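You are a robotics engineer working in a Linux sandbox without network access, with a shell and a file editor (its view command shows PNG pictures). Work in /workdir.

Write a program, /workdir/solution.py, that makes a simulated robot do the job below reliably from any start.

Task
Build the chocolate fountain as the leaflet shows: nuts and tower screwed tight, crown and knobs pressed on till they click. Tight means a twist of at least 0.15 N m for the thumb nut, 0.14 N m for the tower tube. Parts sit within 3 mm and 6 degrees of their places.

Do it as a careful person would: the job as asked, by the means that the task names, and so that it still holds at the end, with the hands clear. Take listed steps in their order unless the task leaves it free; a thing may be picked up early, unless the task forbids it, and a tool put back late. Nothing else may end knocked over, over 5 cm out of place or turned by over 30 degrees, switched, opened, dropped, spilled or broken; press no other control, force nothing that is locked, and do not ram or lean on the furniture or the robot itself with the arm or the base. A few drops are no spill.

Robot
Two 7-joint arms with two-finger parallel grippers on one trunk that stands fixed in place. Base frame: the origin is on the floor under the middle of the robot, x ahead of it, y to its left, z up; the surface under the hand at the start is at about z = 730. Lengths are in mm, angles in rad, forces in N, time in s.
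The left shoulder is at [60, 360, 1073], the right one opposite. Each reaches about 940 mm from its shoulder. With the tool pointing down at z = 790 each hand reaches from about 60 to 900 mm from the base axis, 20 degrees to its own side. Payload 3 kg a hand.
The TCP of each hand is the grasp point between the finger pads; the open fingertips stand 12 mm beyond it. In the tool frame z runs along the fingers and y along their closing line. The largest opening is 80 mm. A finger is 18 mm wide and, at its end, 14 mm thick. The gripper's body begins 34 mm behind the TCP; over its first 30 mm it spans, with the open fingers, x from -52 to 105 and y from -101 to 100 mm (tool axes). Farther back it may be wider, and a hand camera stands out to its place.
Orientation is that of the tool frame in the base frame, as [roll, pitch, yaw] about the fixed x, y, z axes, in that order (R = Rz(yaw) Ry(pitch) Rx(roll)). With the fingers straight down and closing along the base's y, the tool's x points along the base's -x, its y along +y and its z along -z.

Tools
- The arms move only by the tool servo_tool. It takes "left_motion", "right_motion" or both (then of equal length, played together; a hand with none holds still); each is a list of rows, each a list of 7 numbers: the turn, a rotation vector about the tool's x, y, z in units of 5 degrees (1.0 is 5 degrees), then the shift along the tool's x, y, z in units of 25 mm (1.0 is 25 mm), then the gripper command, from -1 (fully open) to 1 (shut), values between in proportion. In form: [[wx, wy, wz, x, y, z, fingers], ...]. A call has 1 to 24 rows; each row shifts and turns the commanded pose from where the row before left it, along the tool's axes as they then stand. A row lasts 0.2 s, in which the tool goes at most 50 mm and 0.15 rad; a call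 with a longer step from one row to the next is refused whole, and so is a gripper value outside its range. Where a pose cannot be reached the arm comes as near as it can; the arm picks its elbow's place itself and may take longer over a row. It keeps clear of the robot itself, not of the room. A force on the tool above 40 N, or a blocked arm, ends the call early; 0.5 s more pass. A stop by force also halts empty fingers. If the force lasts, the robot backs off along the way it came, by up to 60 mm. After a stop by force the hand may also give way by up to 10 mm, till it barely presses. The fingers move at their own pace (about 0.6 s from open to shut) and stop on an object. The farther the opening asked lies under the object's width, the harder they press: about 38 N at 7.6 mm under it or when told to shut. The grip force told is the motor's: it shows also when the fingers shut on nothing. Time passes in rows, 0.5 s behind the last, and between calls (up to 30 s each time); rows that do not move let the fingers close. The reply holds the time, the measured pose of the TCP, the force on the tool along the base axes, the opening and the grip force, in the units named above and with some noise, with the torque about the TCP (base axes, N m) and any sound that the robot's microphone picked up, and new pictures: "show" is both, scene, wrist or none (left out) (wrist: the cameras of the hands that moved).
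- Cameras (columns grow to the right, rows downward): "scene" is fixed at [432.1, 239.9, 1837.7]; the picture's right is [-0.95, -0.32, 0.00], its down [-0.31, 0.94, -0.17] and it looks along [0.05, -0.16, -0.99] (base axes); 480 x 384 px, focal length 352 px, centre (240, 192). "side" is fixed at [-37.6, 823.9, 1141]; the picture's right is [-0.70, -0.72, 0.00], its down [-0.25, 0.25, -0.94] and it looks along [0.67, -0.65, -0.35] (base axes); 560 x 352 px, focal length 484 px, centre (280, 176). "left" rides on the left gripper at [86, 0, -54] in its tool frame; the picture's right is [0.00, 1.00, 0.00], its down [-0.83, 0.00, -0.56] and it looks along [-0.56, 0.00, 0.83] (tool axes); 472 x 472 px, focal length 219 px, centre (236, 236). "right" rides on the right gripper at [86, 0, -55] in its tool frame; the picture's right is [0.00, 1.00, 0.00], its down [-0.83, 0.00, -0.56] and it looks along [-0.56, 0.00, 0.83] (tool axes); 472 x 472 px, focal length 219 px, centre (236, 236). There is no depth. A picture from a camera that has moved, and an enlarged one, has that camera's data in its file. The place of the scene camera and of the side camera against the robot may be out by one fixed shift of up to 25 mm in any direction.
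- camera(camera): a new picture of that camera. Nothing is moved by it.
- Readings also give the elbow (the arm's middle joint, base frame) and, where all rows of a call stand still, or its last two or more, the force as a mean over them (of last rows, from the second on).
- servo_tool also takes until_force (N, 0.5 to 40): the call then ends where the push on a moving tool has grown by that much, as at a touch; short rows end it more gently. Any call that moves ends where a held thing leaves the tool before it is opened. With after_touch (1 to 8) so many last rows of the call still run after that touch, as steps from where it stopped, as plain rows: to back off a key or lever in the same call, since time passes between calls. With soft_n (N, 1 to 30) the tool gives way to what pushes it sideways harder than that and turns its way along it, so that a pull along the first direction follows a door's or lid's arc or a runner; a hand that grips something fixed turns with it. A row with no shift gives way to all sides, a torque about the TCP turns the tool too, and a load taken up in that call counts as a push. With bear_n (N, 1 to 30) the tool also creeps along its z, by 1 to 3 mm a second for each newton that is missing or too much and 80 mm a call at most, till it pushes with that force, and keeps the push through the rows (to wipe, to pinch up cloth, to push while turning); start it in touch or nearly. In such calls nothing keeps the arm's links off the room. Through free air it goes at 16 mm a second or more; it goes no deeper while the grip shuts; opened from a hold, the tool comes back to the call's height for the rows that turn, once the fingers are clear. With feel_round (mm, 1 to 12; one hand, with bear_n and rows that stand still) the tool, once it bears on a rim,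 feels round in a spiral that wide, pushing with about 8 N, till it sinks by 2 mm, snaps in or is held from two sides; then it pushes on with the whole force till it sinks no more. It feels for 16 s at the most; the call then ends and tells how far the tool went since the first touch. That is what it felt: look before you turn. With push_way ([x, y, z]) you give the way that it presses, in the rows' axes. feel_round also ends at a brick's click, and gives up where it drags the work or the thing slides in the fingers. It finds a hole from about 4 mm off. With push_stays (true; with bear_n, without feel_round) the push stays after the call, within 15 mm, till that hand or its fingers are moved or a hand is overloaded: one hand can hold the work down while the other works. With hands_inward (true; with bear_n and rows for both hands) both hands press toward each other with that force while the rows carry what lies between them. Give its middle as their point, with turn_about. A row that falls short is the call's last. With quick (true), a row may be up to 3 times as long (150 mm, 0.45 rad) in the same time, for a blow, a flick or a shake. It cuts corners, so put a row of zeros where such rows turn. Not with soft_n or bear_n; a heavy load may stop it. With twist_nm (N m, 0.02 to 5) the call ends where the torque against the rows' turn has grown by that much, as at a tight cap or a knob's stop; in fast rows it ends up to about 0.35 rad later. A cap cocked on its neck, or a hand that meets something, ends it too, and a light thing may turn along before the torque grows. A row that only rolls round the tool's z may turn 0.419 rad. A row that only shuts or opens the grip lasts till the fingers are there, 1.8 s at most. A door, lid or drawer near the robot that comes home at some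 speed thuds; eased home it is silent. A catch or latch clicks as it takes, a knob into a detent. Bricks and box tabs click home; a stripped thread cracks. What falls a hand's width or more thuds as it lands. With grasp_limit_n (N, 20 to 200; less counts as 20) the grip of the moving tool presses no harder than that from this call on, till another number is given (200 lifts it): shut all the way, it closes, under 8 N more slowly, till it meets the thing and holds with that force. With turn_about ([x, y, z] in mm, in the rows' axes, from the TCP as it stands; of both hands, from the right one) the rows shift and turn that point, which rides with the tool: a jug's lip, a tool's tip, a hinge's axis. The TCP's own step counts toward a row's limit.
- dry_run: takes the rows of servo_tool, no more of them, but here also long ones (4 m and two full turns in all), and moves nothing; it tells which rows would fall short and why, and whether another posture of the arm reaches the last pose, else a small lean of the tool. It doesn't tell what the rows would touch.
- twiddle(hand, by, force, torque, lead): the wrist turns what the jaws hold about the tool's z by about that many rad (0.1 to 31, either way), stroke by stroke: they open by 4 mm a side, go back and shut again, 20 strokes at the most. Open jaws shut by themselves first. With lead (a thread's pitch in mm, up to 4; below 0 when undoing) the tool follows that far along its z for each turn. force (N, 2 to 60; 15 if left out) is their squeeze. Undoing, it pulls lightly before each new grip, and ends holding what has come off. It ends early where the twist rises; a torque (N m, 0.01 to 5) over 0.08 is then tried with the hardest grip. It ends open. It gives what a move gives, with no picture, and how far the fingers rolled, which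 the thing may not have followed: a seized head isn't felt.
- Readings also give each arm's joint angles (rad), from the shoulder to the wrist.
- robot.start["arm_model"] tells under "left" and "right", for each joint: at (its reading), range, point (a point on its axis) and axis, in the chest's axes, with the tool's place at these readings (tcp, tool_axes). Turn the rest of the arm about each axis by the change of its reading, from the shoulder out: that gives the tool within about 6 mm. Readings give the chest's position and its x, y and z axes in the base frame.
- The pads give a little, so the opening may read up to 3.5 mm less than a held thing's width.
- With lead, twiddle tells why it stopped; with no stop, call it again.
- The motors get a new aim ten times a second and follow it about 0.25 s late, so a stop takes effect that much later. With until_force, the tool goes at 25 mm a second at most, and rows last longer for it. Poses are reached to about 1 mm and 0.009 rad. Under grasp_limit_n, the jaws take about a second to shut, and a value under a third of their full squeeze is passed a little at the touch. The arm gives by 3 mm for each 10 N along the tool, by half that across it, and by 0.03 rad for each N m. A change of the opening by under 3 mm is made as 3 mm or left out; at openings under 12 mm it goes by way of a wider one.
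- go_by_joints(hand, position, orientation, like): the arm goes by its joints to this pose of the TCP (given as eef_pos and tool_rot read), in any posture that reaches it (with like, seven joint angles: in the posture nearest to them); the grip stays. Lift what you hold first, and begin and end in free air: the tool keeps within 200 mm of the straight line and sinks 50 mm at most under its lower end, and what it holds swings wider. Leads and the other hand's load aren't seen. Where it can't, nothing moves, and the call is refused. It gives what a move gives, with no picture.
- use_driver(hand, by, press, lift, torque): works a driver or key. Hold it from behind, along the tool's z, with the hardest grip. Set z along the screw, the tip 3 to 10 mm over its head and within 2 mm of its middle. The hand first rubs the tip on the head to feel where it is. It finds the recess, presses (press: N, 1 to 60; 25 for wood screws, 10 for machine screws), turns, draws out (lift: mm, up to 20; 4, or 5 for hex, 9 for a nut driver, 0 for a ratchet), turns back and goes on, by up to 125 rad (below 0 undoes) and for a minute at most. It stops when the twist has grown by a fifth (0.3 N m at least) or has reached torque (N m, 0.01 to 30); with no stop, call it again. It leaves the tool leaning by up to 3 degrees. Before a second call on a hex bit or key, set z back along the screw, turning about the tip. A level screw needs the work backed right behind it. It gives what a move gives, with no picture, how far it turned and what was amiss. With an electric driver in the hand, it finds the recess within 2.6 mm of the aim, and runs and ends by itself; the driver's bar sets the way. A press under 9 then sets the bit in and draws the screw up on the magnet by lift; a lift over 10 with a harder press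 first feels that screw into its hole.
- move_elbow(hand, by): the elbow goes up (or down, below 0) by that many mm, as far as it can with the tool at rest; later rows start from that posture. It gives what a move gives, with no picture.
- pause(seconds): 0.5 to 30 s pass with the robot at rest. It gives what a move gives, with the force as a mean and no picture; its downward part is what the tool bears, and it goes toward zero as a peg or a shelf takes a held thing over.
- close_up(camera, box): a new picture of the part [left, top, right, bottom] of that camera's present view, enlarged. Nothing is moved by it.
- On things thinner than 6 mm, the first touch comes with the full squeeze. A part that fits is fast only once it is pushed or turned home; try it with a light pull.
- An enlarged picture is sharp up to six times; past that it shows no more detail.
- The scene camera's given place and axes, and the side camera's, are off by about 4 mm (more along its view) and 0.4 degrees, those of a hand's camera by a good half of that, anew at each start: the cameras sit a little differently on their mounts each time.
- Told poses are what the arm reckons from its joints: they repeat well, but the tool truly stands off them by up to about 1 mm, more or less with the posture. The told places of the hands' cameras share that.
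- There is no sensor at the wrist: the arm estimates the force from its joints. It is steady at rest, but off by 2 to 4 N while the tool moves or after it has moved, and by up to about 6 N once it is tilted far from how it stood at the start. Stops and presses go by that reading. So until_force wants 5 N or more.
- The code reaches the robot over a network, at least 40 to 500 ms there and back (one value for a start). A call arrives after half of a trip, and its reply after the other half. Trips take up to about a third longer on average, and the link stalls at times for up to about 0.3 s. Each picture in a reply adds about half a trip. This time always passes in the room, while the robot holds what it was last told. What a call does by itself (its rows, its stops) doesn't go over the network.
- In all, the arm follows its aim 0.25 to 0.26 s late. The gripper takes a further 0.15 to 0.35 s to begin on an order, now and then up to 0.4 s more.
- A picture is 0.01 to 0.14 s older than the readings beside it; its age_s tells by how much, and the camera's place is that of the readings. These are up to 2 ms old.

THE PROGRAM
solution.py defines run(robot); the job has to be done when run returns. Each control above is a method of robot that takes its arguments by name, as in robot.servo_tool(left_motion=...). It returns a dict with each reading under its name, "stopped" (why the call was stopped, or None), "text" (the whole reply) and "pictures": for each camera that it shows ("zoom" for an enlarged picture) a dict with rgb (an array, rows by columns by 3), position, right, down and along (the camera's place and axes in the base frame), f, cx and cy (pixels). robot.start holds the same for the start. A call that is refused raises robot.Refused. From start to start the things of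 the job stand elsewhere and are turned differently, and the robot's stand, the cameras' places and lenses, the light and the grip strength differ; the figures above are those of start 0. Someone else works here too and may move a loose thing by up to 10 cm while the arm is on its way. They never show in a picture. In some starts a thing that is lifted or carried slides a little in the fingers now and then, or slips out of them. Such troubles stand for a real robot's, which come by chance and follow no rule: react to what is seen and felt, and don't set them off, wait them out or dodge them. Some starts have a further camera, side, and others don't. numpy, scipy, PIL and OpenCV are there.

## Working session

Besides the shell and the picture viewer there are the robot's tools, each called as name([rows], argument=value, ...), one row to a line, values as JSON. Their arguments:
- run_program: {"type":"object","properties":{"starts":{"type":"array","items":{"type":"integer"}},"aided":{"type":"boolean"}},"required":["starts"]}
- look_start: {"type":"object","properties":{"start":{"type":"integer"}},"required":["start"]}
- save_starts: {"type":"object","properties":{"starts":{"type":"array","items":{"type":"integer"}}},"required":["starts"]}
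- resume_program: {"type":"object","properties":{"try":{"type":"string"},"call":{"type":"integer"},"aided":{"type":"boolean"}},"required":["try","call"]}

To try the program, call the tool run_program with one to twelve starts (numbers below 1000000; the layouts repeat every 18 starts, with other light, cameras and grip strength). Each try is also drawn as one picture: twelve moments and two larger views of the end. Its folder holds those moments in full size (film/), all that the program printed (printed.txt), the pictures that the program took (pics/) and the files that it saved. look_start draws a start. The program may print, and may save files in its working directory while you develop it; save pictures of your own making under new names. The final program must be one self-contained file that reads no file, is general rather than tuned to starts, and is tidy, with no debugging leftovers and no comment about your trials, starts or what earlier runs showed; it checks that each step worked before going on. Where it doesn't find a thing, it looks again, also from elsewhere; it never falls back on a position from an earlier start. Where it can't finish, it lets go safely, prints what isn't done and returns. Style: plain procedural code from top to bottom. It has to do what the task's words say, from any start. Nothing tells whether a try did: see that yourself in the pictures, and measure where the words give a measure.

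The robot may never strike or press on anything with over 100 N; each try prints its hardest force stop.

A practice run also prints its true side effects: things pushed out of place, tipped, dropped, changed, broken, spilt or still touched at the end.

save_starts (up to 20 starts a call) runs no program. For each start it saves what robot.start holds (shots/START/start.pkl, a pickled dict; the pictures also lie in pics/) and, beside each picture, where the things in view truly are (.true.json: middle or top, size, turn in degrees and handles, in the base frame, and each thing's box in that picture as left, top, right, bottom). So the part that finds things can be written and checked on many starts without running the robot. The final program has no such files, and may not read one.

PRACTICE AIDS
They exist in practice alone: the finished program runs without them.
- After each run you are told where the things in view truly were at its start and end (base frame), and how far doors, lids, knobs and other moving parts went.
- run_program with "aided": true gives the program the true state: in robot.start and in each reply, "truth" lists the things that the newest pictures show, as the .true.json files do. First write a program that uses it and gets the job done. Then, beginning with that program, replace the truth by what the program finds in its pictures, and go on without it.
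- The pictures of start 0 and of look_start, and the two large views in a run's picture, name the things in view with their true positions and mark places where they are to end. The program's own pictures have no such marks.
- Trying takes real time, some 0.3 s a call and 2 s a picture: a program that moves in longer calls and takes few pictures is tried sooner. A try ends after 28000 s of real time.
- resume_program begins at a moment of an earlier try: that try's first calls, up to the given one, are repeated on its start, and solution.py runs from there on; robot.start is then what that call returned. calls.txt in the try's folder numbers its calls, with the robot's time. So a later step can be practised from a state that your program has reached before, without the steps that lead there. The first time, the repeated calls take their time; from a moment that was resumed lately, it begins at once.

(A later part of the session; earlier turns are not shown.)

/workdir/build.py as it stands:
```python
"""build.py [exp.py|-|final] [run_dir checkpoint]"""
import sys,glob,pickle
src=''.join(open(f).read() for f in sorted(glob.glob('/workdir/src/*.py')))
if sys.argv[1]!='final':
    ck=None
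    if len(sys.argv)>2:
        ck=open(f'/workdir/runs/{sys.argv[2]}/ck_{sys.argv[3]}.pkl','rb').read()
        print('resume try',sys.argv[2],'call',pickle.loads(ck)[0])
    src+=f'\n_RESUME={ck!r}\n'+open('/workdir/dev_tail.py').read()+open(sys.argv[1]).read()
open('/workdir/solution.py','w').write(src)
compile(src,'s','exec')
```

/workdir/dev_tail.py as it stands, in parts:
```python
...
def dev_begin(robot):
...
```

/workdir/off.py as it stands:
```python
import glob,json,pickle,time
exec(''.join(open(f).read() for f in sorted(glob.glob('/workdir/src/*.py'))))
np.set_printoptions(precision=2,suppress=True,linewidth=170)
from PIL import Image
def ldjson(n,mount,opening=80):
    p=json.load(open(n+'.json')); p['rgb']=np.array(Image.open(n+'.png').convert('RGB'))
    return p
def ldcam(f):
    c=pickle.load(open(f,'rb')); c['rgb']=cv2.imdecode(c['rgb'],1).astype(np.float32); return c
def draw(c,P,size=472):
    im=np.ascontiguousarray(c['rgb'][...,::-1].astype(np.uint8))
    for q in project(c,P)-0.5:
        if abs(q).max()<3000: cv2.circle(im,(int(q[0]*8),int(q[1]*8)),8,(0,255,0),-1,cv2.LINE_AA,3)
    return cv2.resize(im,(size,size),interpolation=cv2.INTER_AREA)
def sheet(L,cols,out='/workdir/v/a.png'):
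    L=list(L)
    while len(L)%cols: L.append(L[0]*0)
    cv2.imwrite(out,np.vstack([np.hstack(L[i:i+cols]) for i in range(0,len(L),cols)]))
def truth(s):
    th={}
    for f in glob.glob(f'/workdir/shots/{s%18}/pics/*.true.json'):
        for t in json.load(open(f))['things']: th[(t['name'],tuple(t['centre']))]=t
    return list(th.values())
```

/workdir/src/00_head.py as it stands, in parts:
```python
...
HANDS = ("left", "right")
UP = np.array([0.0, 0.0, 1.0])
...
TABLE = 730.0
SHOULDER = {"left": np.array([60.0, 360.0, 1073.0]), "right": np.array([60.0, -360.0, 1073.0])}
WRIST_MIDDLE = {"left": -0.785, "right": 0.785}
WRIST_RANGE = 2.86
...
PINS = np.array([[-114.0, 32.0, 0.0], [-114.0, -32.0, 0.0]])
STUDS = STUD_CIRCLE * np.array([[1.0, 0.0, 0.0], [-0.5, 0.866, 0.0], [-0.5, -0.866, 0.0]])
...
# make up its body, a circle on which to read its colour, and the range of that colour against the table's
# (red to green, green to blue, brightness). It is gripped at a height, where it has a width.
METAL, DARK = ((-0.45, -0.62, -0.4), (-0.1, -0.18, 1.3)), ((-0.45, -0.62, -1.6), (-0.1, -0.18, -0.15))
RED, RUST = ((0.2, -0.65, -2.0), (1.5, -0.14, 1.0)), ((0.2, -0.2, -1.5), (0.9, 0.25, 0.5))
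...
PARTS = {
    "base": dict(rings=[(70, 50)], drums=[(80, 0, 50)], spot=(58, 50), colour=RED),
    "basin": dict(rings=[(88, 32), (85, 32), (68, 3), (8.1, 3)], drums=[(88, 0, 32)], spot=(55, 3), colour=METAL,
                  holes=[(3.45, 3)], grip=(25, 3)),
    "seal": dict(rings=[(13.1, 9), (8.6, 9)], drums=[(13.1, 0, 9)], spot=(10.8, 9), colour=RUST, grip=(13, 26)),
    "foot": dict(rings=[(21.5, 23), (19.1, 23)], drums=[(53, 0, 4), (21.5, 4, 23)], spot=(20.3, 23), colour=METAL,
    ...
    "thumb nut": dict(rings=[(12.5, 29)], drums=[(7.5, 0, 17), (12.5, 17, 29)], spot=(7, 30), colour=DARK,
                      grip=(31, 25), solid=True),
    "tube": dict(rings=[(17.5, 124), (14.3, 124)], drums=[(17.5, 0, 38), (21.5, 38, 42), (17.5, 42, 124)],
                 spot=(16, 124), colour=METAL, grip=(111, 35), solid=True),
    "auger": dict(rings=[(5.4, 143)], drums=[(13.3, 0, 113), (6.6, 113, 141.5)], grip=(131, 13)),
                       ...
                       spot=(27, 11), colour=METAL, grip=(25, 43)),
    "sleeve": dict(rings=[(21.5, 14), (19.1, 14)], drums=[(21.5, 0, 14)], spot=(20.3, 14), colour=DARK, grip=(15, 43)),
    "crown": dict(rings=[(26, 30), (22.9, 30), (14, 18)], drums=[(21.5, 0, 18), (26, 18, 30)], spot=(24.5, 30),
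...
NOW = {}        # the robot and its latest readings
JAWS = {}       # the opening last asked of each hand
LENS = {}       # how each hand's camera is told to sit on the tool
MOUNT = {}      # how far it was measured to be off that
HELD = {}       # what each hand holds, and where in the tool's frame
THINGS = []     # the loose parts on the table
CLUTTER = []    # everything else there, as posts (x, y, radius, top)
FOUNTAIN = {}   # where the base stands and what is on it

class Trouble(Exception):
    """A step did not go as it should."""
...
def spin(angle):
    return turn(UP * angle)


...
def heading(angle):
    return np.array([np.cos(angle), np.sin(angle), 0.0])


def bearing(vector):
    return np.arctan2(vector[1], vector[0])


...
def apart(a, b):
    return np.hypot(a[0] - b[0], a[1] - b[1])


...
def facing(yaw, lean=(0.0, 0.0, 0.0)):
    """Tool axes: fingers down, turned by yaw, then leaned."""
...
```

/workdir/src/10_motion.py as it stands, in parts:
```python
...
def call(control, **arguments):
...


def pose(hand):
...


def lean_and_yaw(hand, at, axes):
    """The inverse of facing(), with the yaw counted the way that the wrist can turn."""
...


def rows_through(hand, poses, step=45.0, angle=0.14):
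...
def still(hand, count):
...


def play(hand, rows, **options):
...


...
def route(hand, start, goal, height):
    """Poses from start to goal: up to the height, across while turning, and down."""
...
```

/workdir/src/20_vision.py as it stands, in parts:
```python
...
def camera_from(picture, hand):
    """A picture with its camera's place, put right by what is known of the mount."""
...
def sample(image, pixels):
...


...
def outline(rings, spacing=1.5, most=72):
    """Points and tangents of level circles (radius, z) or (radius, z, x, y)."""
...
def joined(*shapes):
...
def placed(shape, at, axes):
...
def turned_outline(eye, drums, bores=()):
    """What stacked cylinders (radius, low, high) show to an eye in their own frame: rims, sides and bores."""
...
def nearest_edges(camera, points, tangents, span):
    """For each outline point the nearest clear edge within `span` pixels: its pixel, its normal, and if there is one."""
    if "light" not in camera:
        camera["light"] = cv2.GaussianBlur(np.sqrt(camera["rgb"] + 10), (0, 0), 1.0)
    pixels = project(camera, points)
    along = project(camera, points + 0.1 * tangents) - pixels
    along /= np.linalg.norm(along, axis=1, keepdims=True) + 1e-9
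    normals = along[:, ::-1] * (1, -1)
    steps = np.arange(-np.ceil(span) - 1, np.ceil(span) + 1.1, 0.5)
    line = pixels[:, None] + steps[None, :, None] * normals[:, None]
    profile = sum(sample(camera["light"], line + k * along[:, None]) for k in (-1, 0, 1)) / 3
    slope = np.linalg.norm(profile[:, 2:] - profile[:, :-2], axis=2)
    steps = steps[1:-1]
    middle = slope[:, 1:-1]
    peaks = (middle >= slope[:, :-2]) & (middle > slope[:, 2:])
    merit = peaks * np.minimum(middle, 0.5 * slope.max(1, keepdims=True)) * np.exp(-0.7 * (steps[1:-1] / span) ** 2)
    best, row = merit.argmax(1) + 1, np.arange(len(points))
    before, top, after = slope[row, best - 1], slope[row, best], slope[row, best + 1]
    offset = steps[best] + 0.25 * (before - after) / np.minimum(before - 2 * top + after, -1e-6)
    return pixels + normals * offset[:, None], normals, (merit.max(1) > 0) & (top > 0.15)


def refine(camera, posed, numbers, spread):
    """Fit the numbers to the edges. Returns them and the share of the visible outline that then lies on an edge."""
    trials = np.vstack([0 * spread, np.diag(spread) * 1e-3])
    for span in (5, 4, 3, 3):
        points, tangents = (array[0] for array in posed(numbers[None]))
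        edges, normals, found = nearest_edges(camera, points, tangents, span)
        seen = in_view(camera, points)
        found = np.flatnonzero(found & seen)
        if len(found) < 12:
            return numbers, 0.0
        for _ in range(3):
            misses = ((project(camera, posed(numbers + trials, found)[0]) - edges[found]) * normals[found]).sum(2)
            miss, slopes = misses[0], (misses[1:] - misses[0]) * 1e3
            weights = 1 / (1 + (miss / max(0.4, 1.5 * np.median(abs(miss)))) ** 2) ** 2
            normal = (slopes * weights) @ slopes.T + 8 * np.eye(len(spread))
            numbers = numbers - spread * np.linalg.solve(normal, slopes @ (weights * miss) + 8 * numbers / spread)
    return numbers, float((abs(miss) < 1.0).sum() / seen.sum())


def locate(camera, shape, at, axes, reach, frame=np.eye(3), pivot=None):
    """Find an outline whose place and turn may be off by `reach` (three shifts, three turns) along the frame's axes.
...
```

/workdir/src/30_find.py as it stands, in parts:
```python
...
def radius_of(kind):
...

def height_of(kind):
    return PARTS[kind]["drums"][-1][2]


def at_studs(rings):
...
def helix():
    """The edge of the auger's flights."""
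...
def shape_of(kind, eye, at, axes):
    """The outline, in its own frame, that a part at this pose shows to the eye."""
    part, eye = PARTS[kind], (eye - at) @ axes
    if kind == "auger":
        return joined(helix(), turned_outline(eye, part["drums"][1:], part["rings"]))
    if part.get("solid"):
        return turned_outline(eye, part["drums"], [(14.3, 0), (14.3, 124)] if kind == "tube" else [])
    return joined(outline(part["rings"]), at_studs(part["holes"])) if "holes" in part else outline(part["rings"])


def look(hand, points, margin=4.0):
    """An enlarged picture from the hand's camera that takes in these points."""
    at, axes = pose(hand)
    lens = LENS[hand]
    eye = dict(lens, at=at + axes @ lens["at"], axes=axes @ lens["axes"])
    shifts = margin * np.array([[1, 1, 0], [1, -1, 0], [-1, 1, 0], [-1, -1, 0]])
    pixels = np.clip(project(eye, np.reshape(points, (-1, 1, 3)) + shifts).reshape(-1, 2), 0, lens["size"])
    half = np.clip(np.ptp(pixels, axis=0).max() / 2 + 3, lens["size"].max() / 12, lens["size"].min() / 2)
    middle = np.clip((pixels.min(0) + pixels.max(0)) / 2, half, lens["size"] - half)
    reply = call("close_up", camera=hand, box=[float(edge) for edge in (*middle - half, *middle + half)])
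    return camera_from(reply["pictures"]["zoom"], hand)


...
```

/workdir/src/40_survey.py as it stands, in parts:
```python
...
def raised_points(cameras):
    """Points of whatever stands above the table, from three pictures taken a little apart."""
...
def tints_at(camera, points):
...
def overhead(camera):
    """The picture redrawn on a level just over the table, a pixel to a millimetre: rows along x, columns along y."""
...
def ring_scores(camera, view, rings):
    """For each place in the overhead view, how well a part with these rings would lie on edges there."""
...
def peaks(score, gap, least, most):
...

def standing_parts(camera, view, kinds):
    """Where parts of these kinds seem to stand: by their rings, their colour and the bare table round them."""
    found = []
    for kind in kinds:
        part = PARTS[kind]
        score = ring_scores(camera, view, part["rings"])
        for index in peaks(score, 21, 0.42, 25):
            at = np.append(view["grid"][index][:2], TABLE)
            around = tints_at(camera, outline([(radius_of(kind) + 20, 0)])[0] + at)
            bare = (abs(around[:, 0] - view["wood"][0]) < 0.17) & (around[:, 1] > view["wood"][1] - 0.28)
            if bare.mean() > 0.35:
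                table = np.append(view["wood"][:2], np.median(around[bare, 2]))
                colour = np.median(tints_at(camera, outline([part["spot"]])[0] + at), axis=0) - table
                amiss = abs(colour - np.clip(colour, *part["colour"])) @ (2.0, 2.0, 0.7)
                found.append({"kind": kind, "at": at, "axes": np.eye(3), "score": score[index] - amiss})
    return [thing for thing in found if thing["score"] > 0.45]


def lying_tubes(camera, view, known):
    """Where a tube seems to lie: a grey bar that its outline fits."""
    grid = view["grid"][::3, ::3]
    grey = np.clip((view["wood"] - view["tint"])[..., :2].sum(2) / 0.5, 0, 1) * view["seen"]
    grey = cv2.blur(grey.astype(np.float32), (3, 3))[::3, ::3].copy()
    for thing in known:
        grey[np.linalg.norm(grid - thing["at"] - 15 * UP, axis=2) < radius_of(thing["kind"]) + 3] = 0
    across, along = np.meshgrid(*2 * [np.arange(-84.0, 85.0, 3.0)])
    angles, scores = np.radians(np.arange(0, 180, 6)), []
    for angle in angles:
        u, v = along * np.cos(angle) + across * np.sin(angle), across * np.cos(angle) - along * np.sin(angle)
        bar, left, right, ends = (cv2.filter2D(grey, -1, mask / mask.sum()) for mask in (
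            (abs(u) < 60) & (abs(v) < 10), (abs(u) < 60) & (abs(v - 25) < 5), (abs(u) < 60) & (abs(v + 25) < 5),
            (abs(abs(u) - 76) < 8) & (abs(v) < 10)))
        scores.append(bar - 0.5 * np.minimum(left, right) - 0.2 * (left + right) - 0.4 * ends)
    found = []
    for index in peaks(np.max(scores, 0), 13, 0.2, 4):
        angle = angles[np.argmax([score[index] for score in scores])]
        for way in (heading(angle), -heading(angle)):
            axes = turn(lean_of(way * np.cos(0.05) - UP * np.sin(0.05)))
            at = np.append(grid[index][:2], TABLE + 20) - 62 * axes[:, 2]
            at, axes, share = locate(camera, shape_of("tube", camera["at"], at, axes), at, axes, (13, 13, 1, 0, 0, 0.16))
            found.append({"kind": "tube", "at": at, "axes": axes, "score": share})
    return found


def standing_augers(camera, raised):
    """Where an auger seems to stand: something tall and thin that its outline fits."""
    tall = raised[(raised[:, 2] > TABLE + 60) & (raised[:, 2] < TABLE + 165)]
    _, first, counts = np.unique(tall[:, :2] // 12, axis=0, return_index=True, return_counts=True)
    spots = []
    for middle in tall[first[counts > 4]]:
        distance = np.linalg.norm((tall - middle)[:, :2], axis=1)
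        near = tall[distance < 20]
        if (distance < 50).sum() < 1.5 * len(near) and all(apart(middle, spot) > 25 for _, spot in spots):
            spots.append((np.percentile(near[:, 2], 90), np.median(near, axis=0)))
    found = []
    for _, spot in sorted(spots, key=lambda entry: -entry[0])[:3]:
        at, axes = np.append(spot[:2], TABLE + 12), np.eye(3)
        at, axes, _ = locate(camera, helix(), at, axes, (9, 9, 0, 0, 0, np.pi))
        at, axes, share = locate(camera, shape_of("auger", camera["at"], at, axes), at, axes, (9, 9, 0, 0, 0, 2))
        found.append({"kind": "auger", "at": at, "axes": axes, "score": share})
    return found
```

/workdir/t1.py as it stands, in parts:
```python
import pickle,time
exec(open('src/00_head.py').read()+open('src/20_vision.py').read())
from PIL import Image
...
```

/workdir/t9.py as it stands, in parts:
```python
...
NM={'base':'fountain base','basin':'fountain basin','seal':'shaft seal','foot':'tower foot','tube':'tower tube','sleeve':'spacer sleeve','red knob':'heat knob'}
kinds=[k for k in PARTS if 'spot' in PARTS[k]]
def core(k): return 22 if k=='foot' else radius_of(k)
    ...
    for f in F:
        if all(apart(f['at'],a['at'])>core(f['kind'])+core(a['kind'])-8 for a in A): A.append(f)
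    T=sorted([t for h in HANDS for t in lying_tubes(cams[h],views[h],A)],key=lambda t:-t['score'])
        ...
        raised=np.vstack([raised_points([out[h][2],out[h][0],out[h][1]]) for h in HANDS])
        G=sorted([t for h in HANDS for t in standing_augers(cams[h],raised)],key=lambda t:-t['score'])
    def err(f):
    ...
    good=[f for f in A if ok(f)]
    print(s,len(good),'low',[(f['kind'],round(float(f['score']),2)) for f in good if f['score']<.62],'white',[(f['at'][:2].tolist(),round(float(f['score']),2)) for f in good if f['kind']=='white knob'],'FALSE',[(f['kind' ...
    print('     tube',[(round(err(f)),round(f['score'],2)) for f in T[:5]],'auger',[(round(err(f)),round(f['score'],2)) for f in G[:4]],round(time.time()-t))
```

```bash
cd /workdir; python3 - <<'E'
s=open('src/20_vision.py').read()
s=s.replace('''    profile = sum(sample(camera["light"], line + k * along[:, None]) for k in (-1, 0, 1)) / 3
    slope = np.linalg.norm(profile[:, 2:] - profile[:, :-2], axis=2)
''','''    behind, here, ahead = (sample(camera["light"], line + k * along[:, None]) for k in (-1.5, 0, 1.5))
    profile = (behind + here + ahead) / 3
    slope = np.linalg.norm(profile[:, 2:] - profile[:, :-2], axis=2)
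    slant = np.linalg.norm(ahead - behind, axis=2)[:, 1:-1] / 3
    slope = np.maximum(slope - 0.5 * slant, 0) * (slope > 2 * slant)
''') if 0 else s.replace('''    profile = sum(sample(camera["light"], line + k * along[:, None]) for k in (-1, 0, 1)) / 3
    slope = np.linalg.norm(profile[:, 2:] - profile[:, :-2], axis=2)
''','''    behind, here, ahead = (sample(camera["light"], line + k * along[:, None]) for k in (-1.5, 0, 1.5))
    profile = (behind + here + ahead) / 3
    slope = np.linalg.norm(profile[:, 2:] - profile[:, :-2], axis=2)
    slant = np.linalg.norm(ahead - behind, axis=2)[:, 1:-1] / 3
''').replace('''    peaks = (middle >= slope[:, :-2]) & (middle > slope[:, 2:])
    merit = peaks * np''','''    crests = (middle >= slope[:, :-2]) & (middle > slope[:, 2:]) & (middle > 2.5 * slant[:, 1:-1])
    merit = crests * np''')
open('src/20_vision.py','w').write(s)
s=open('src/40_survey.py').read()
a=s.index('def standing_parts'); b=s.index('def lying_tubes')
s=s[:a]+'''def colour_amiss(camera, kind, at, wood):
    """How far the colour at this place is from that of the part; much, if no bare table is round it."""
    part = PARTS[kind]
    around = tints_at(camera, outline([(core_of(kind) + 12, 0)])[0] + at)
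    bare = (abs(around[:, 0] - wood[0]) < 0.17) & (around[:, 1] > wood[1] - 0.28)
    if bare.mean() < 0.3:
        return 1.0
    table = np.append(wood[:2], np.median(around[bare, 2]))
    colour = np.median(tints_at(camera, outline([part["spot"]])[0] + at), axis=0) - table
    return abs(colour - np.clip(colour, *part["colour"])) @ (2.0, 2.0, 0.7)


def standing_parts(camera, view, kinds):
    """Where low parts of these kinds seem to stand: by their rings, their colour and their whole outline."""
    found = []
    for kind in kinds:
        score = ring_scores(camera, view, PARTS[kind]["rings"])
        places = [(index, np.append(view["grid"][index][:2], TABLE)) for index in peaks(score, 21, 0.4, 30)]
        ranked = sorted(((score[index] - colour_amiss(camera, kind, at, view["wood"]), at) for index, at in places),
                        key=lambda entry: -entry[0])
        for merit, at in ranked[:5 if kind in ("thumb nut", "sleeve") else 2]:
            if merit > 0.4:
                at, axes, share = find_part(camera, kind, at, np.eye(3), 2.0, 2.0)
                found.append({"kind": kind, "at": at * (1, 1, 0) + TABLE * UP, "axes": axes, "score": (merit + share) / 2})
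    return found


'''+s[b:]
a=s.index('def standing_augers')
s=s[:a]+'''def tall_parts(camera, raised, kinds):
    """Where the auger or the tube seems to stand: something tall and thin that its outline fits."""
    tall = raised[(raised[:, 2] > TABLE + 60) & (raised[:, 2] < TABLE + 165)]
    _, first, counts = np.unique(tall[:, :2] // 12, axis=0, return_index=True, return_counts=True)
    spots = []
    for middle in tall[first[counts > 4]]:
        distance = np.linalg.norm((tall - middle)[:, :2], axis=1)
        near = tall[distance < 32]
        if (distance < 65).sum() < 1.4 * len(near) and all(apart(middle, spot) > 35 for _, spot in spots):
            spots.append((np.percentile(near[:, 2], 90), np.median(near, axis=0)))
    found = []
    for _, spot in sorted(spots, key=lambda entry: -entry[0])[:4]:
        for kind, rise in (("auger", 12), ("tube", 0), ("tube", 12)):
            if kind in kinds:
                at, axes, share = find_part(camera, kind, np.append(spot[:2], TABLE + rise), np.eye(3), 14.0)
                found.append({"kind": kind, "at": at, "axes": axes, "score": share})
    return found


'''
s=s.replace('''locate(camera, shape_of("tube", camera["at"], at, axes), at, axes, (13, 13, 1, 0, 0, 0.16))''','''find_part(camera, "tube", at, axes, 13.0, 1.0)''')
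s=s.replace('< radius_of(thing["kind"]) + 3]','< core_of(thing["kind"]) + 3]')
open('src/40_survey.py','w').write(s)
s=open('src/30_find.py').read()
s=s.replace('''def height_of''','''def core_of(kind):
    """The radius within which nothing else can stand."""
    return 21.5 if kind == "foot" else radius_of(kind)


def height_of''')
s=s.replace('''def look(''','''def find_part(camera, kind, at, axes, reach, rise=0.3):
    """Find a part that rests within `reach` of this place and within `rise` of its height, turned any way."""
    shape, tilt = shape_of(kind, camera["at"], at, axes), 0.0
    if axes[2, 2] < 0.5:
        return locate(camera, shape, at, axes, (reach, reach, rise, 0, 0, min(0.015 * reach, 0.3)))
    if kind == "auger":
        at, axes, _ = locate(camera, helix(), at, axes, (reach, reach, 0, 0, 0, np.pi), pivot=at)
        return locate(camera, shape, at, axes, (8, 8, rise, 0, 0, 1.5), pivot=at)
    if "holes" in PARTS[kind]:
        at, _, _ = locate(camera, outline(PARTS[kind]["rings"]), at, axes, (reach, reach, rise, 0, 0, 0))
        _, axes, _ = locate(camera, at_studs(PARTS[kind]["holes"]), at, axes, (1, 1, 0, 0, 0, 1.1), pivot=at)
        return locate(camera, shape, at, axes, (1, 1, 0.3, 0, 0, 0.05), pivot=at)
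    return locate(camera, shape, at, axes, (reach, reach, rise, 0, 0, 0))


def look(''').replace('shape, tilt = shape_of(kind, camera["at"], at, axes), 0.0','shape = shape_of(kind, camera["at"], at, axes)')
open('src/30_find.py','w').write(s)
s=open('t9.py').read()
s=s.replace("if 'spot' in PARTS[k]]","if k not in('tube','auger')]").replace("standing_augers(cams[h],raised)","tall_parts(cams[h],raised,('auger','tube'))")
s=s.replace("for a in A): A.append(f)","for a in A) and sum(a['kind']==f['kind'] for a in A)<{'thumb nut':3,'sleeve':2}.get(f['kind'],1): A.append(f)")
s=s.replace("[(round(err(f)),round(f['score'],2)) for f in G","[(f['kind'][0],round(err(f)),round(f['score'],2)) for f in G")
s=s.replace("if f['score']<.62]","if f['score']<.68]").replace("    print('     tube'","    print('     rivals',[(f['kind'],round(float(f['score']),2)) for f in F if not ok(f)][:3])\n    print('     tube'")
open('t9.py','w').write(s)
E
python3 t9.py
```

```text
0 15 low [('medium tier', 0.55)] white [([779.1883763347626, -43.04440527920244], 0.85)] FALSE []
     rivals [('medium tier', 0.53), ('seal', 0.48), ('foot', 0.45)]
     tube [(2, 0.62), (554, 0.58), (5, 0.54), (550, 0.4), (1, 0.37)] auger [('a', 8, 0.68), ('t', 143, 0.41), ('a', 2, 0.37), ('t', 151, 0.36)] 27
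19 15 low [('sleeve', 0.61)] white [([497.9397858918598, -430.15533766099594], 0.9)] FALSE []
     rivals [('medium tier', 0.57), ('sleeve', 0.57), ('large tier', 0.56)]
     tube [(2, 0.67), (4, 0.39), (390, 0.33), (390, 0.3), (397, 0.29)] auger [('t', 153, 0.15), ('a', 265, 0.12), ('t', 159, 0.12), ('a', 251, 0.0)] 23
20 15 low [('crown', 0.53)] white [([393.26206354321175, -367.8598665661733], 0.82)] FALSE []
     rivals [('thumb nut', 0.6), ('red knob', 0.59), ('medium tier', 0.59)]
     tube [(4, 0.38), (673, 0.35), (3, 0.33), (242, 0.3), (472, 0.29)] auger [('a', 1, 0.41), ('t', 208, 0.28), ('t', 212, 0.26), ('t', 471, 0.23)] 28
29 15 low [('sleeve', 0.67), ('sleeve', 0.64)] white [([559.823947900581, -35.01002094191185], 0.94)] FALSE []
     rivals [('red knob', 0.72), ('sleeve', 0.71), ('large tier', 0.57)]
     tube [(5, 0.57), (190, 0.53), (3, 0.4), (188, 0.38), (40, 0.38)] auger [('a', 0, 0.56), ('a', 4, 0.49), ('t', 172, 0.27), ('t', 181, 0.25)] 23
31 15 low [('sleeve', 0.67), ('medium tier', 0.61)] white [([410.19992031522247, 126.88556761934521], 0.83)] FALSE []
     rivals [('sleeve', 0.54), ('medium tier', 0.53), ('seal', 0.48)]
     tube [(2, 0.53), (2, 0.39), (365, 0.39), (365, 0.38), (240, 0.31)] auger [('t', 55, 0.98), ('t', 58, 0.93), ('a', 5, 0.43), ('t', 60, 0.31)] 23
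34 15 low [('sleeve', 0.65), ('sleeve', 0.63)] white [([584.1089201395932, -318.9949147758813], 0.83)] FALSE []
     rivals [('large tier', 0.51), ('medium tier', 0.51), ('small tier', 0.46)]
     tube [(4, 0.38), (0, 0.37), (427, 0.34), (180, 0.32), (167, 0.31)] auger [('a', 5, 0.4), ('t', 70, 0.27), ('t', 64, 0.24), ('t', 351, 0.16)] 20
1 15 low [('small tier', 0.67), ('medium tier', 0.61), ('crown', 0.59)] white [([496.25991207023816, -429.0831822475811], 0.71)] FALSE []
     rivals [('thumb nut', 0.59), ('medium tier', 0.55), ('foot', 0.5)]
     tube [(3, 0.57), (567, 0.48), (543, 0.42), (5, 0.37), (574, 0.37)] auger [] 14
2 15 low [] white [([398.0136686260479, -371.2916121022114], 0.84)] FALSE []
     rivals [('medium tier', 0.59), ('large tier', 0.55), ('small tier', 0.47)]
     tube [(4, 0.41), (428, 0.38), (2, 0.36), (421, 0.33), (510, 0.33)] auger [] 14
4 14 low [] white [([388.06659965624283, -135.1209385712102], 0.68)] FALSE [('sleeve', [575.3286381484929, -420.17302056781864], 0.62)]
     rivals [('sleeve', 0.62), ('sleeve', 0.59), ('medium tier', 0.56)]
     tube [(5, 0.66), (378, 0.4), (4, 0.39), (386, 0.37), (261, 0.36)] auger [] 14
7 15 low [] white [([343.22950754627766, -110.13926967962915], 0.87)] FALSE []
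     rivals [('red knob', 0.58), ('large tier', 0.56), ('medium tier', 0.53)]
     tube [(5, 0.71), (527, 0.41), (4, 0.4), (527, 0.3), (590, 0.27)] auger [] 15
9 15 low [] white [([481.0823848467384, -88.11344988558798], 0.9)] FALSE []
     rivals [('sleeve', 0.62), ('thumb nut', 0.6), ('medium tier', 0.56)]
     tube [(3, 0.52), (4, 0.38), (301, 0.35), (300, 0.34), (217, 0.33)] auger [] 15
11 15 low [] white [([561.3111828446943, -30.16405995360625], 0.86)] FALSE []
     rivals [('medium tier', 0.56), ('sleeve', 0.48), ('large tier', 0.46)]
     tube [(7, 0.64), (3, 0.63), (6, 0.42), (8, 0.39), (227, 0.36)] auger [] 14
13 13 low [('foot', 0.66), ('medium tier', 0.65)] white [([412.8916407922368, 123.97409085755375], 0.86)] FALSE [('sleeve', [976.9512232602316, -139.79209818832246], 0.46), ('sleeve', [867.0568929124788, -110.11009187699588], 0.46)]
     rivals [('thumb nut', 0.59), ('sleeve', 0.54), ('seal', 0.52)]
     tube [(2, 0.59), (3, 0.43), (190, 0.33), (238, 0.28), (190, 0.28)] auger [] 13
16 14 low [('small tier', 0.67), ('sleeve', 0.63)] white [([584.2013810484931, -322.8622496201392], 0.83)] FALSE [('seal', [839.959193126157, -120.47214358363031], 0.51)]
     rivals [('thumb nut', 0.68), ('thumb nut', 0.59), ('medium tier', 0.53)]
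     tube [(481, 0.41), (483, 0.37), (397, 0.34), (5, 0.34), (5, 0.32)] auger [] 14
```

```bash
cd /workdir; python3 - <<'E'
s=open('src/20_vision.py').read()
s=s.replace("float((abs(miss) < 1.0).sum() / seen.sum())","float((abs(miss) < 1.0).sum() / max(seen.sum(), 0.5 * len(seen)))")
open('src/20_vision.py','w').write(s)
s=open('src/00_head.py').read()
s=s.replace('''colour=RUST, grip=(13, 26)),''','''colour=RUST, grip=(13, 26),
                 bores=[(8.6, 9)]),''').replace('''colour=DARK, grip=(15, 43)),''','''colour=DARK, grip=(15, 43),
                   bores=[(19.1, 14)]),''').replace("grip=(111, 35), solid=True","grip=(111, 35), bores=[(14.3, 0), (14.3, 124)]").replace("solid=True","bores=[]")
s=s.replace("# (red to green, green to blue, brightness). It is gripped at a height, where it has a width.","# (red to green, green to blue, brightness). It is gripped at a height, where it has a width. Holes lie on the\n# studs' circle; a part with bores (radius, z) is known by its drums and those.")
open('src/00_head.py','w').write(s)
s=open('src/30_find.py').read()
s=s.replace('''    if part.get("solid"):
        return turned_outline(eye, part["drums"], [(14.3, 0), (14.3, 124)] if kind == "tube" else [])''','''    if "bores" in part:
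        return turned_outline(eye, part["drums"], part["bores"])''')
open('src/30_find.py','w').write(s)
s=open('src/40_survey.py').read()
s=s.replace("def lying_tubes(camera, view, known):","def lying_tubes(camera, view, known, raised):").replace("a grey bar that its outline fits","a grey bar of the right height that its outline fits")
s=s.replace('''    found = []
    for index in peaks(np.max(scores, 0), 13, 0.2, 4):
''','''    found, best = [], np.max(scores, 0)
    for index in peaks(best, 13, 0.2, 5):
''').replace('''            found.append({"kind": "tube", "at": at, "axes": axes, "score": share})
''','''            local = (raised - at) @ axes
            support = ((np.hypot(local[:, 0], local[:, 1]) < 24) & (abs(local[:, 2] - 62) < 62)).sum()
            score = 0.7 * share + 0.3 * best[index] + 0.2 * min(support / 300, 1)
            found.append({"kind": "tube", "at": at, "axes": axes, "score": score})
''')
s+='''def stand_posts(camera, auger):
    """Posts for the auger's stand: its cup, its board and the peg on that."""
    corners = np.array([(-30, -30, 0), (108, -30, 0), (108, 30, 0), (-30, 30, 0)], float)
    edges = [(np.linspace(a, b, 20), np.tile((b - a) / np.linalg.norm(b - a), (20, 1)))
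             for a, b in zip(corners, np.roll(corners, 1, axis=0))]
    at, axes, share = locate(camera, joined(*edges, outline([(11, 21.5, 76, 0)])), auger["at"], np.eye(3),
                             (3, 3, 0, 0, 0, np.pi), pivot=auger["at"])
    posts = [(x, y, 11, 0) for x in np.linspace(-20, 98, 8) for y in (-20, 0, 20)] + [(76, 0, 13, 22)]
    return posts_at([(0, 0, 18.5, 33)] + posts * (share > 0.3), at, axes)


def wide_views(shift):
    """Both cameras look over the table from three places, and then closely. Returns their four pictures each."""
    views = {hand: [] for hand in HANDS}
    for x, out, lean in ((400, 0, -0.25), (490, 0, -0.25), (400, 90, -0.25), (450, 0, 0.15)):
        rows = {}
        for hand, side in zip(HANDS, (1, -1)):
            axes = facing(0, (0, lean, 0))
            at = np.array([x, 30 + side * (250 + out), TABLE + 500]) + shift - axes @ LENS[hand]["at"]
            rows[hand] = rows_through(hand, route(hand, pose(hand), (at, axes), TABLE + 330))
        count = max(len(each) for each in rows.values())
        rows = {hand: each + still(hand, count - len(each)) for hand, each in rows.items()}
        for first in range(0, count, 24):
            reply = call("servo_tool", show="wrist" if lean < 0 and first + 24 >= count else "none",
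                         **{hand + "_motion": each[first:first + 24] for hand, each in rows.items()})
        for hand in HANDS:
            if lean < 0:
                views[hand].append(camera_from(reply["pictures"][hand], hand))
                continue
            side = 0.36 * LENS[hand]["size"][0]
            tiles = [[call("close_up", camera=hand, box=[x, y, x + side, y + side])["pictures"]["zoom"]
                      for x in LENS[hand]["centre"][0] - np.array([side, 0])] for y in (0.0, side)]
            whole = np.vstack([np.hstack([tile["rgb"] for tile in row]) for row in tiles])
            views[hand].append(camera_from(dict(tiles[0][0], rgb=whole), hand))
    return views


def base_yaw(camera, at):
    """Which way the base is turned: its dark panel lies on its -x side."""
    patch = np.array([(x, y, 24.0) for x in range(-135, -85, 10) for y in range(-55, 56, 10)])
    yaws = np.radians(np.arange(0, 360, 2))
    reds = [np.minimum(tints_at(camera, patch @ spin(yaw).T + at) @ (2, 2, 1), 6.0).mean() for yaw in yaws]
    return yaws[np.argmin(reds)]


def take_stock(views, wanted, mistaken):
    """Fill THINGS and CLUTTER from the wide views. `mistaken` lists sightings that a closer look has ruled out."""
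    raised = np.vstack([raised_points(views[hand][:3]) for hand in HANDS])
    cameras = [(views[hand][3], overhead(views[hand][3])) for hand in HANDS]
    THINGS.clear()

    def admit(sightings, least):
        for thing in sorted(sightings, key=lambda thing: -thing["score"]):
            ruled_out = any(kind == thing["kind"] and apart(at, thing["at"]) < 12 for kind, at in mistaken)
            missing = wanted.count(thing["kind"]) > sum(other["kind"] == thing["kind"] for other in THINGS)
            middle = middle_of(thing)
            room = all(apart(middle, post) > post[2] + core_of(thing["kind"]) - 14
                       for post in [*fountain_posts(), *(post for other in THINGS for post in posts_of(other, True))])
            if thing["score"] > least and missing and room and not ruled_out:
                THINGS.append(thing)

    bases = [(thing, camera) for camera, view in cameras for thing in standing_parts(camera, view, ["base"])]
    if bases and not FOUNTAIN["on"]:
        base, camera = max(bases, key=lambda entry: entry[0]["score"])
        FOUNTAIN.update(at=base["at"], axes=spin(base_yaw(camera, base["at"])))
    if "at" not in FOUNTAIN:
        raise Trouble("the base was not found")
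    admit([thing for camera, _ in cameras for thing in tall_parts(camera, raised, wanted)], 0.33)
    admit([thing for camera, view in cameras
           for thing in standing_parts(camera, view, set(wanted) - {"tube", "auger"})], 0.45)
    if "tube" in wanted:
        admit([thing for camera, view in cameras for thing in lying_tubes(camera, view, THINGS, raised)], 0.35)

    known = np.array([*fountain_posts(), *(post for thing in THINGS for post in posts_of(thing))])
    gaps = np.hypot(raised[:, :1] - known[:, 0], raised[:, 1:2] - known[:, 1]) - known[:, 2]
    raised = raised[gaps.min(1) > 16]
    cells, cell, counts = np.unique(raised[:, :2] // 12, axis=0, return_inverse=True, return_counts=True)
    CLUTTER[:] = [(*(cells[k] + 0.5) * 12, 4.0, np.percentile(raised[cell.ravel() == k, 2], 75))
                  for k in np.flatnonzero(counts > 3)]
    for auger in (thing for thing in THINGS if thing["kind"] == "auger"):
        FOUNTAIN["stand"] = stand_posts(min(cameras, key=lambda entry: apart(entry[0]["at"], auger["at"]))[0], auger)
    CLUTTER.extend(FOUNTAIN.get("stand", []))


'''
open('src/40_survey.py','w').write(s)
E
cat > src/35_room.py <<'E'
# ---------------------------------------------------------------- room for the hands

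def posts_at(posts, at, axes):
    """Posts (x, y, radius, top) given in a thing's own frame, in the base frame."""
    return [(*(at + axes @ (x, y, 0))[:2], radius, at[2] + top) for x, y, radius, top in posts]


def middle_of(thing):
    return thing["at"] + thing["axes"][:, 2] * height_of(thing["kind"]) / 2


def posts_of(thing, core=False):
    """Upright cylinders that cover a part, or only the room that nothing else can share with it."""
    kind = thing["kind"]
    drums = [drum for drum in PARTS[kind]["drums"] if not core or drum[0] <= core_of(kind)]
    if thing["axes"][2, 2] > 0.5:
        return posts_at([(0, 0, radius, high) for radius, _, high in drums], thing["at"], np.eye(3))
    beads = [(thing["at"] + thing["axes"][:, 2] * z, radius) for radius, low, high in drums
             for z in np.linspace(low + min(8, (high - low) / 2), high - min(8, (high - low) / 2), int(high - low) // 12 + 1)]
    return [(x, y, radius, z + radius) for (x, y, z), radius in beads]


def fountain_posts():
    posts = [(0, 0, 80, 50), (0, 0, 3, 75)] + [(x, y, 3, 70) for x, y, _ in STUDS]
    posts += [(x, y, 24, 24) for x in (-88, -120) for y in (-38, 0, 38)] + [(x, y, 3, 35) for x, y, _ in PINS]
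    for kind, (x, y, z) in FOUNTAIN["on"]:
        if kind == "basin":
            posts += [(*86.5 * heading(angle)[:2], 2.5, z + 32) for angle in np.radians(np.arange(0, 360, 6))]
        else:
            posts += [(x, y, radius, z + high) for radius, _, high in PARTS[kind]["drums"]]
    return posts_at(posts, FOUNTAIN["at"], FOUNTAIN["axes"])


def all_posts(but=None):
    return np.array([*CLUTTER, *fountain_posts(), *(post for thing in THINGS if thing is not but for post in posts_of(thing))])


def gripper_points(opening):
    """Points on the gripper's underside, in the tool's frame: the fingers first."""
    fingers = [(x, side * (opening / 2 + out), z) for side in (-1, 1) for x in (-9, 0, 9)
               for out, z in ((0, 12), (14, 12), (20, -10), (26, -27))]
    palm = [(x, y, -37) for x in (-24, 0, 24) for y in np.linspace(-102, 102, 13)]
    palm += [(x, y, z) for x in (-31, 31) for y in np.linspace(-102, 102, 7) for z in (-50, -105)]
    box = [(x, y, z) for x in (-52, -40) for y in (-30, 0, 30) for z in (-47, -85)]
    camera = [(x, y, z) for x, z in ((45, -60), (62, -60), (78, -48), (95, -52), (110, -66), (110, -85)) for y in (-14, 0, 14)]
    return np.array(fingers + palm + box + camera, float), len(fingers)


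def wrist_of(hand, at, axes):
    """The middle of the wrist, as seen from the shoulder."""
    flange = at - 207 * axes[:, 2] - SHOULDER[hand]
    across = flange - axes[:, 2] * (flange @ axes[:, 2])
    return flange - 88 * across / np.linalg.norm(across)


def in_reach(hand, at, axes, spare=0.25):
    """Whether the arm is long enough for this pose, and the wrist has so many rad to spare."""
    roll = lean_and_yaw(hand, at, axes)[1] - bearing(at - 207 * axes[:, 2] - SHOULDER[hand]) - WRIST_MIDDLE[hand]
    return 235 < np.linalg.norm(wrist_of(hand, at, axes)) < 712 and abs(roll) < WRIST_RANGE - spare


def clearance(hand, at, axes, opening, posts, load=None):
    """The least gap between the posts and the gripper, its forearm and the points of its load."""
    own, fingers = gripper_points(opening)
    points = own @ axes.T + at
    gap = points[fingers:, 2].min() - TABLE
    wrist = wrist_of(hand, at, axes)
    length = np.linalg.norm(wrist)
    upward = UP - wrist * wrist[2] / length ** 2
    elbow = 0.45 * wrist + 0.7 * upward / np.linalg.norm(upward) * np.sqrt(max(360 ** 2 - length ** 2 / 4, 0))
    arm = [at - 130 * axes[:, 2], at - 200 * axes[:, 2], *np.linspace(wrist, elbow, 6) + SHOULDER[hand]]
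    load = np.zeros((0, 3)) if load is None else load @ axes.T + at
    radii = np.concatenate([np.zeros(len(points) + len(load)), [50, 60, 80, 80, 70, 65, 65, 65]])[:, None]
    points = np.vstack([points, load, arm])
    posts = posts[posts[:, 3] > (points[:, 2:] - radii).min() - 40]
    sideways = np.hypot(points[:, :1] - posts[:, 0], points[:, 1:2] - posts[:, 1]) - posts[:, 2]
    above = points[:, 2:] - posts[:, 3]
    gaps = np.where((sideways > 0) & (above > 0), np.hypot(sideways, above), np.maximum(sideways, above)) - radii
    return min(gap, gaps.min(initial=40.0))


def load_of(hand):
    if hand not in HELD:
        return None
    held = HELD[hand]
    rims = outline([(radius, z) for radius, *ends in PARTS[held["kind"]]["drums"] for z in ends], 12.0, 24)
    return placed(rims, held["at"], held["axes"])[0]


def travel(hand, at, axes):
    """Go to a pose by the lowest way that is clear."""
    start, posts, load = pose(hand), all_posts(), load_of(hand)
    opening = max(JAWS[hand], NOW[hand + "_opening"])
    enough = min(20, *(clearance(hand, *end, opening, posts, load) - 2 for end in (start, (at, axes))))
    for height in np.arange(min(start[0][2], at[2]), TABLE + 420, 15):
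        poses = route(hand, start, (at, axes), height)
        if all(clearance(hand, *each, opening, posts, load) > enough for each in poses):
            break
    reply = play(hand, rows_through(hand, poses))
    if reply["stopped"] or np.linalg.norm(pose(hand)[0] - at) > 12:
        raise Trouble(f"the {hand} hand did not get where it was sent")


E
python3 - <<'E'
s=open('/workdir/src/00_head.py').read()
s=s.replace('FOUNTAIN = {}   # where the base stands and what is on it','FOUNTAIN = {"on": []}   # where the base stands and what is on it')
open('/workdir/src/00_head.py','w').write(s)
E
cat exp_common.py > e5.py; cat >> e5.py <<'E'
ALL=['basin','seal','foot']+['thumb nut']*3+['tube','auger','large tier','sleeve','medium tier','sleeve','small tier','crown','red knob','white knob']
def run(robot):
    dev_begin(robot)
    for h in HANDS:
        p=NOW['pictures'][h]; at,axes=pose(h)
        LENS[h]={'at':(np.array(p['position'])-at)@axes,'axes':axes.T@np.column_stack([p['right'],p['down'],p['along']]),'f':p['f'],'centre':np.array([p['cx'],p['cy']],float),'size':np.array(p['rgb'].shape[1::-1],float)}
        MOUNT[h]=np.zeros(6); JAWS[h]=80.
    out=wide_views(np.zeros(3))
    for h in HANDS:
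        for c in out[h]: c['rgb']=c['rgb'].astype(np.uint8)
    _pk.dump((out,LENS),open('survey.pkl','wb'))
E
python3 build.py e5.py
```

```text
(no output)
```

run_program(starts=[0,19,22,34])

```text
start 0: the program ran to its end; ended at 13 s after 12 calls; force stops 0; side effects: none; picture: runs/015_start0/film.png
truly, at the start (base frame, mm): fountain base middle [639.0, 150.0, 767.0], turned -93.0 degrees; fountain basin middle [546.0, 359.0, 746.0], turned -90.0 degrees; shaft seal middle [808.0, 211.0, 734.0], turned -132.0 degrees; tower foot middle [747.0, 308.0, 741.0], turned -159.0 degrees; auger middle [700.0, -89.0, 814.0], turned -97.0 degrees; large tier middle [717.0, 490.0, 743.0], turned -103.0 degrees; spacer sleeve middle [448.0, 507.0, 737.0], turned 115.0 degrees; medium tier middle [731.0, -229.0, 742.0], turned 170.0 degrees; spacer sleeve middle [581.0, 494.0, 737.0], turned 118.0 degrees; small tier middle [483.0, -222.0, 741.0], turned 45.0 degrees; thumb nut middle [491.0, 191.0, 745.0], turned 139.0 degrees; thumb nut middle [482.0, 239.0, 745.0], turned 177.0 degrees; thumb nut middle [485.0, -94.0, 745.0], turned 112.0 degrees; tower tube middle [563.0, -50.0, 750.0], turned 117.0 degrees; crown middle [447.0, -18.0, 745.0], turned -8.0 degrees; heat knob middle [490.0, 59.0, 739.0], turned 150.0 degrees
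truly, at the end (base frame, mm): fountain base middle [639.0, 150.0, 767.0], turned -93.0 degrees; fountain basin middle [546.0, 359.0, 746.0], turned -90.0 degrees; shaft seal middle [808.0, 211.0, 734.0], turned -132.0 degrees; tower foot middle [747.0, 308.0, 741.0], turned -159.0 degrees; auger middle [700.0, -89.0, 814.0], turned -97.0 degrees; large tier middle [717.0, 490.0, 743.0], turned -103.0 degrees; spacer sleeve middle [448.0, 507.0, 737.0], turned 115.0 degrees; medium tier middle [731.0, -229.0, 742.0], turned 170.0 degrees; spacer sleeve middle [581.0, 494.0, 737.0], turned 118.0 degrees; small tier middle [483.0, -222.0, 741.0], turned 45.0 degrees; thumb nut middle [491.0, 191.0, 745.0], turned 139.0 degrees; thumb nut middle [482.0, 239.0, 745.0], turned 177.0 degrees; thumb nut middle [485.0, -94.0, 745.0], turned 112.0 degrees; tower tube middle [563.0, -50.0, 750.0], turned 117.0 degrees; crown middle [447.0, -18.0, 745.0], turned -8.0 degrees; heat knob middle [490.0, 59.0, 739.0], turned 150.0 degrees

start 19: the program ran to its end; ended at 10 s after 12 calls; force stops 0; side effects: none; picture: runs/015_start19/film.png
truly, at the start (base frame, mm): fountain base middle [689.0, -69.0, 767.0], turned -82.0 degrees; fountain basin middle [549.0, 199.0, 746.0], turned -87.0 degrees; shaft seal middle [515.0, -78.0, 734.0], turned 11.0 degrees; tower foot middle [821.0, 90.0, 741.0], turned 0.0 degrees; auger middle [836.0, -294.0, 814.0], turned -69.0 degrees; large tier middle [842.0, 248.0, 743.0], turned 13.0 degrees; spacer sleeve middle [509.0, 341.0, 737.0], turned -60.0 degrees; medium tier middle [853.0, -415.0, 742.0], turned -153.0 degrees; spacer sleeve middle [670.0, 336.0, 737.0], turned -91.0 degrees; small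 tier middle [589.0, -257.0, 741.0], turned -112.0 degrees; thumb nut middle [548.0, -378.0, 745.0], turned -27.0 degrees; thumb nut middle [733.0, -206.0, 745.0], turned -22.0 degrees; thumb nut middle [719.0, -481.0, 745.0], turned 96.0 degrees; tower tube middle [654.0, -465.0, 750.0], turned -164.0 degrees; crown middle [725.0, -343.0, 745.0], turned 175.0 degrees; heat knob middle [842.0, -115.0, 739.0], turned -162.0 degrees
truly, at the end (base frame, mm): fountain base middle [689.0, -69.0, 767.0], turned -82.0 degrees; fountain basin middle [549.0, 199.0, 746.0], turned -87.0 degrees; shaft seal middle [515.0, -78.0, 734.0], turned 11.0 degrees; tower foot middle [821.0, 90.0, 741.0], turned 0.0 degrees; auger middle [836.0, -294.0, 814.0], turned -69.0 degrees; large tier middle [842.0, 248.0, 743.0], turned 13.0 degrees; spacer sleeve middle [509.0, 341.0, 737.0], turned -60.0 degrees; medium tier middle [853.0, -415.0, 742.0], turned -153.0 degrees; spacer sleeve middle [670.0, 336.0, 737.0], turned -91.0 degrees; small tier middle [589.0, -257.0, 741.0], turned -112.0 degrees; thumb nut middle [548.0, -378.0, 745.0], turned -27.0 degrees; thumb nut middle [733.0, -206.0, 745.0], turned -22.0 degrees; thumb nut middle [719.0, -481.0, 745.0], turned 96.0 degrees; tower tube middle [654.0, -465.0, 750.0], turned -164.0 degrees; crown middle [725.0, -343.0, 745.0], turned 175.0 degrees; heat knob middle [842.0, -115.0, 739.0], turned -162.0 degrees

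start 22: the program ran to its end; ended at 11 s after 12 calls; force stops 0; side effects: none; picture: runs/015_start22/film.png
truly, at the start (base frame, mm): fountain base middle [489.0, 153.0, 767.0], turned -86.0 degrees; fountain basin middle [388.0, 391.0, 746.0], turned -74.0 degrees; shaft seal middle [456.0, 18.0, 734.0], turned -121.0 degrees; tower foot middle [605.0, 359.0, 741.0], turned -82.0 degrees; auger middle [576.0, -91.0, 814.0], turned -90.0 degrees; large tier middle [593.0, 504.0, 743.0], turned 109.0 degrees; spacer sleeve middle [298.0, 547.0, 737.0], turned -123.0 degrees; medium tier middle [567.0, -241.0, 742.0], turned -99.0 degrees; spacer sleeve middle [402.0, 546.0, 737.0], turned 82.0 degrees; small tier middle [334.0, -239.0, 741.0], turned 59.0 degrees; thumb nut middle [636.0, 102.0, 745.0], turned 9.0 degrees; thumb nut middle [454.0, -43.0, 745.0], turned -74.0 degrees; thumb nut middle [326.0, 125.0, 745.0], turned -173.0 degrees; tower tube middle [515.0, -104.0, 750.0], turned 160.0 degrees; crown middle [450.0, -235.0, 745.0], turned -151.0 degrees; heat knob middle [322.0, -53.0, 739.0], turned 101.0 degrees
truly, at the end (base frame, mm): fountain base middle [489.0, 153.0, 767.0], turned -86.0 degrees; fountain basin middle [388.0, 391.0, 746.0], turned -74.0 degrees; shaft seal middle [456.0, 18.0, 734.0], turned -121.0 degrees; tower foot middle [605.0, 359.0, 741.0], turned -82.0 degrees; auger middle [576.0, -91.0, 814.0], turned -90.0 degrees; large tier middle [593.0, 504.0, 743.0], turned 109.0 degrees; spacer sleeve middle [298.0, 547.0, 737.0], turned -123.0 degrees; medium tier middle [567.0, -241.0, 742.0], turned -99.0 degrees; spacer sleeve middle [402.0, 546.0, 737.0], turned 82.0 degrees; small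 tier middle [334.0, -239.0, 741.0], turned 59.0 degrees; thumb nut middle [636.0, 102.0, 745.0], turned 9.0 degrees; thumb nut middle [454.0, -43.0, 745.0], turned -74.0 degrees; thumb nut middle [326.0, 125.0, 745.0], turned -173.0 degrees; tower tube middle [515.0, -104.0, 750.0], turned 160.0 degrees; crown middle [450.0, -235.0, 745.0], turned -151.0 degrees; heat knob middle [322.0, -53.0, 739.0], turned 101.0 degrees

start 34: the program ran to its end; ended at 16 s after 12 calls; force stops 0; side effects: none; picture: runs/015_start34/film.png
truly, at the start (base frame, mm): fountain base middle [682.0, -5.0, 767.0], turned -84.0 degrees; fountain basin middle [596.0, 209.0, 746.0], turned -90.0 degrees; shaft seal middle [848.0, -115.0, 734.0], turned 25.0 degrees; tower foot middle [764.0, 155.0, 741.0], turned 87.0 degrees; auger middle [713.0, -234.0, 813.0], turned -114.0 degrees; large tier middle [810.0, 303.0, 743.0], turned -94.0 degrees; spacer sleeve middle [514.0, 384.0, 737.0], turned 106.0 degrees; medium tier middle [943.0, -349.0, 742.0], turned -3.0 degrees; spacer sleeve middle [683.0, 370.0, 737.0], turned 71.0 degrees; small tier middle [694.0, -339.0, 741.0], turned -178.0 degrees; thumb nut middle [479.0, 89.0, 745.0], turned 22.0 degrees; thumb nut middle [560.0, -231.0, 745.0], turned -102.0 degrees; thumb nut middle [508.0, -237.0, 745.0], turned 179.0 degrees; tower tube middle [659.0, -181.0, 754.0], turned -132.0 degrees; crown middle [516.0, -361.0, 745.0], turned 80.0 degrees; heat knob middle [547.0, -134.0, 739.0], turned 37.0 degrees
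truly, at the end (base frame, mm): fountain base middle [682.0, -5.0, 767.0], turned -84.0 degrees; fountain basin middle [596.0, 209.0, 746.0], turned -90.0 degrees; shaft seal middle [848.0, -115.0, 734.0], turned 25.0 degrees; tower foot middle [764.0, 155.0, 741.0], turned 87.0 degrees; auger middle [713.0, -234.0, 813.0], turned -114.0 degrees; large tier middle [810.0, 303.0, 743.0], turned -94.0 degrees; spacer sleeve middle [514.0, 384.0, 737.0], turned 106.0 degrees; medium tier middle [943.0, -349.0, 742.0], turned -3.0 degrees; spacer sleeve middle [683.0, 370.0, 737.0], turned 71.0 degrees; small tier middle [694.0, -339.0, 741.0], turned -178.0 degrees; thumb nut middle [479.0, 89.0, 745.0], turned 22.0 degrees; thumb nut middle [560.0, -231.0, 745.0], turned -102.0 degrees; thumb nut middle [508.0, -237.0, 745.0], turned 179.0 degrees; tower tube middle [659.0, -181.0, 754.0], turned -132.0 degrees; crown middle [516.0, -361.0, 745.0], turned 80.0 degrees; heat knob middle [547.0, -134.0, 739.0], turned 37.0 degrees
```

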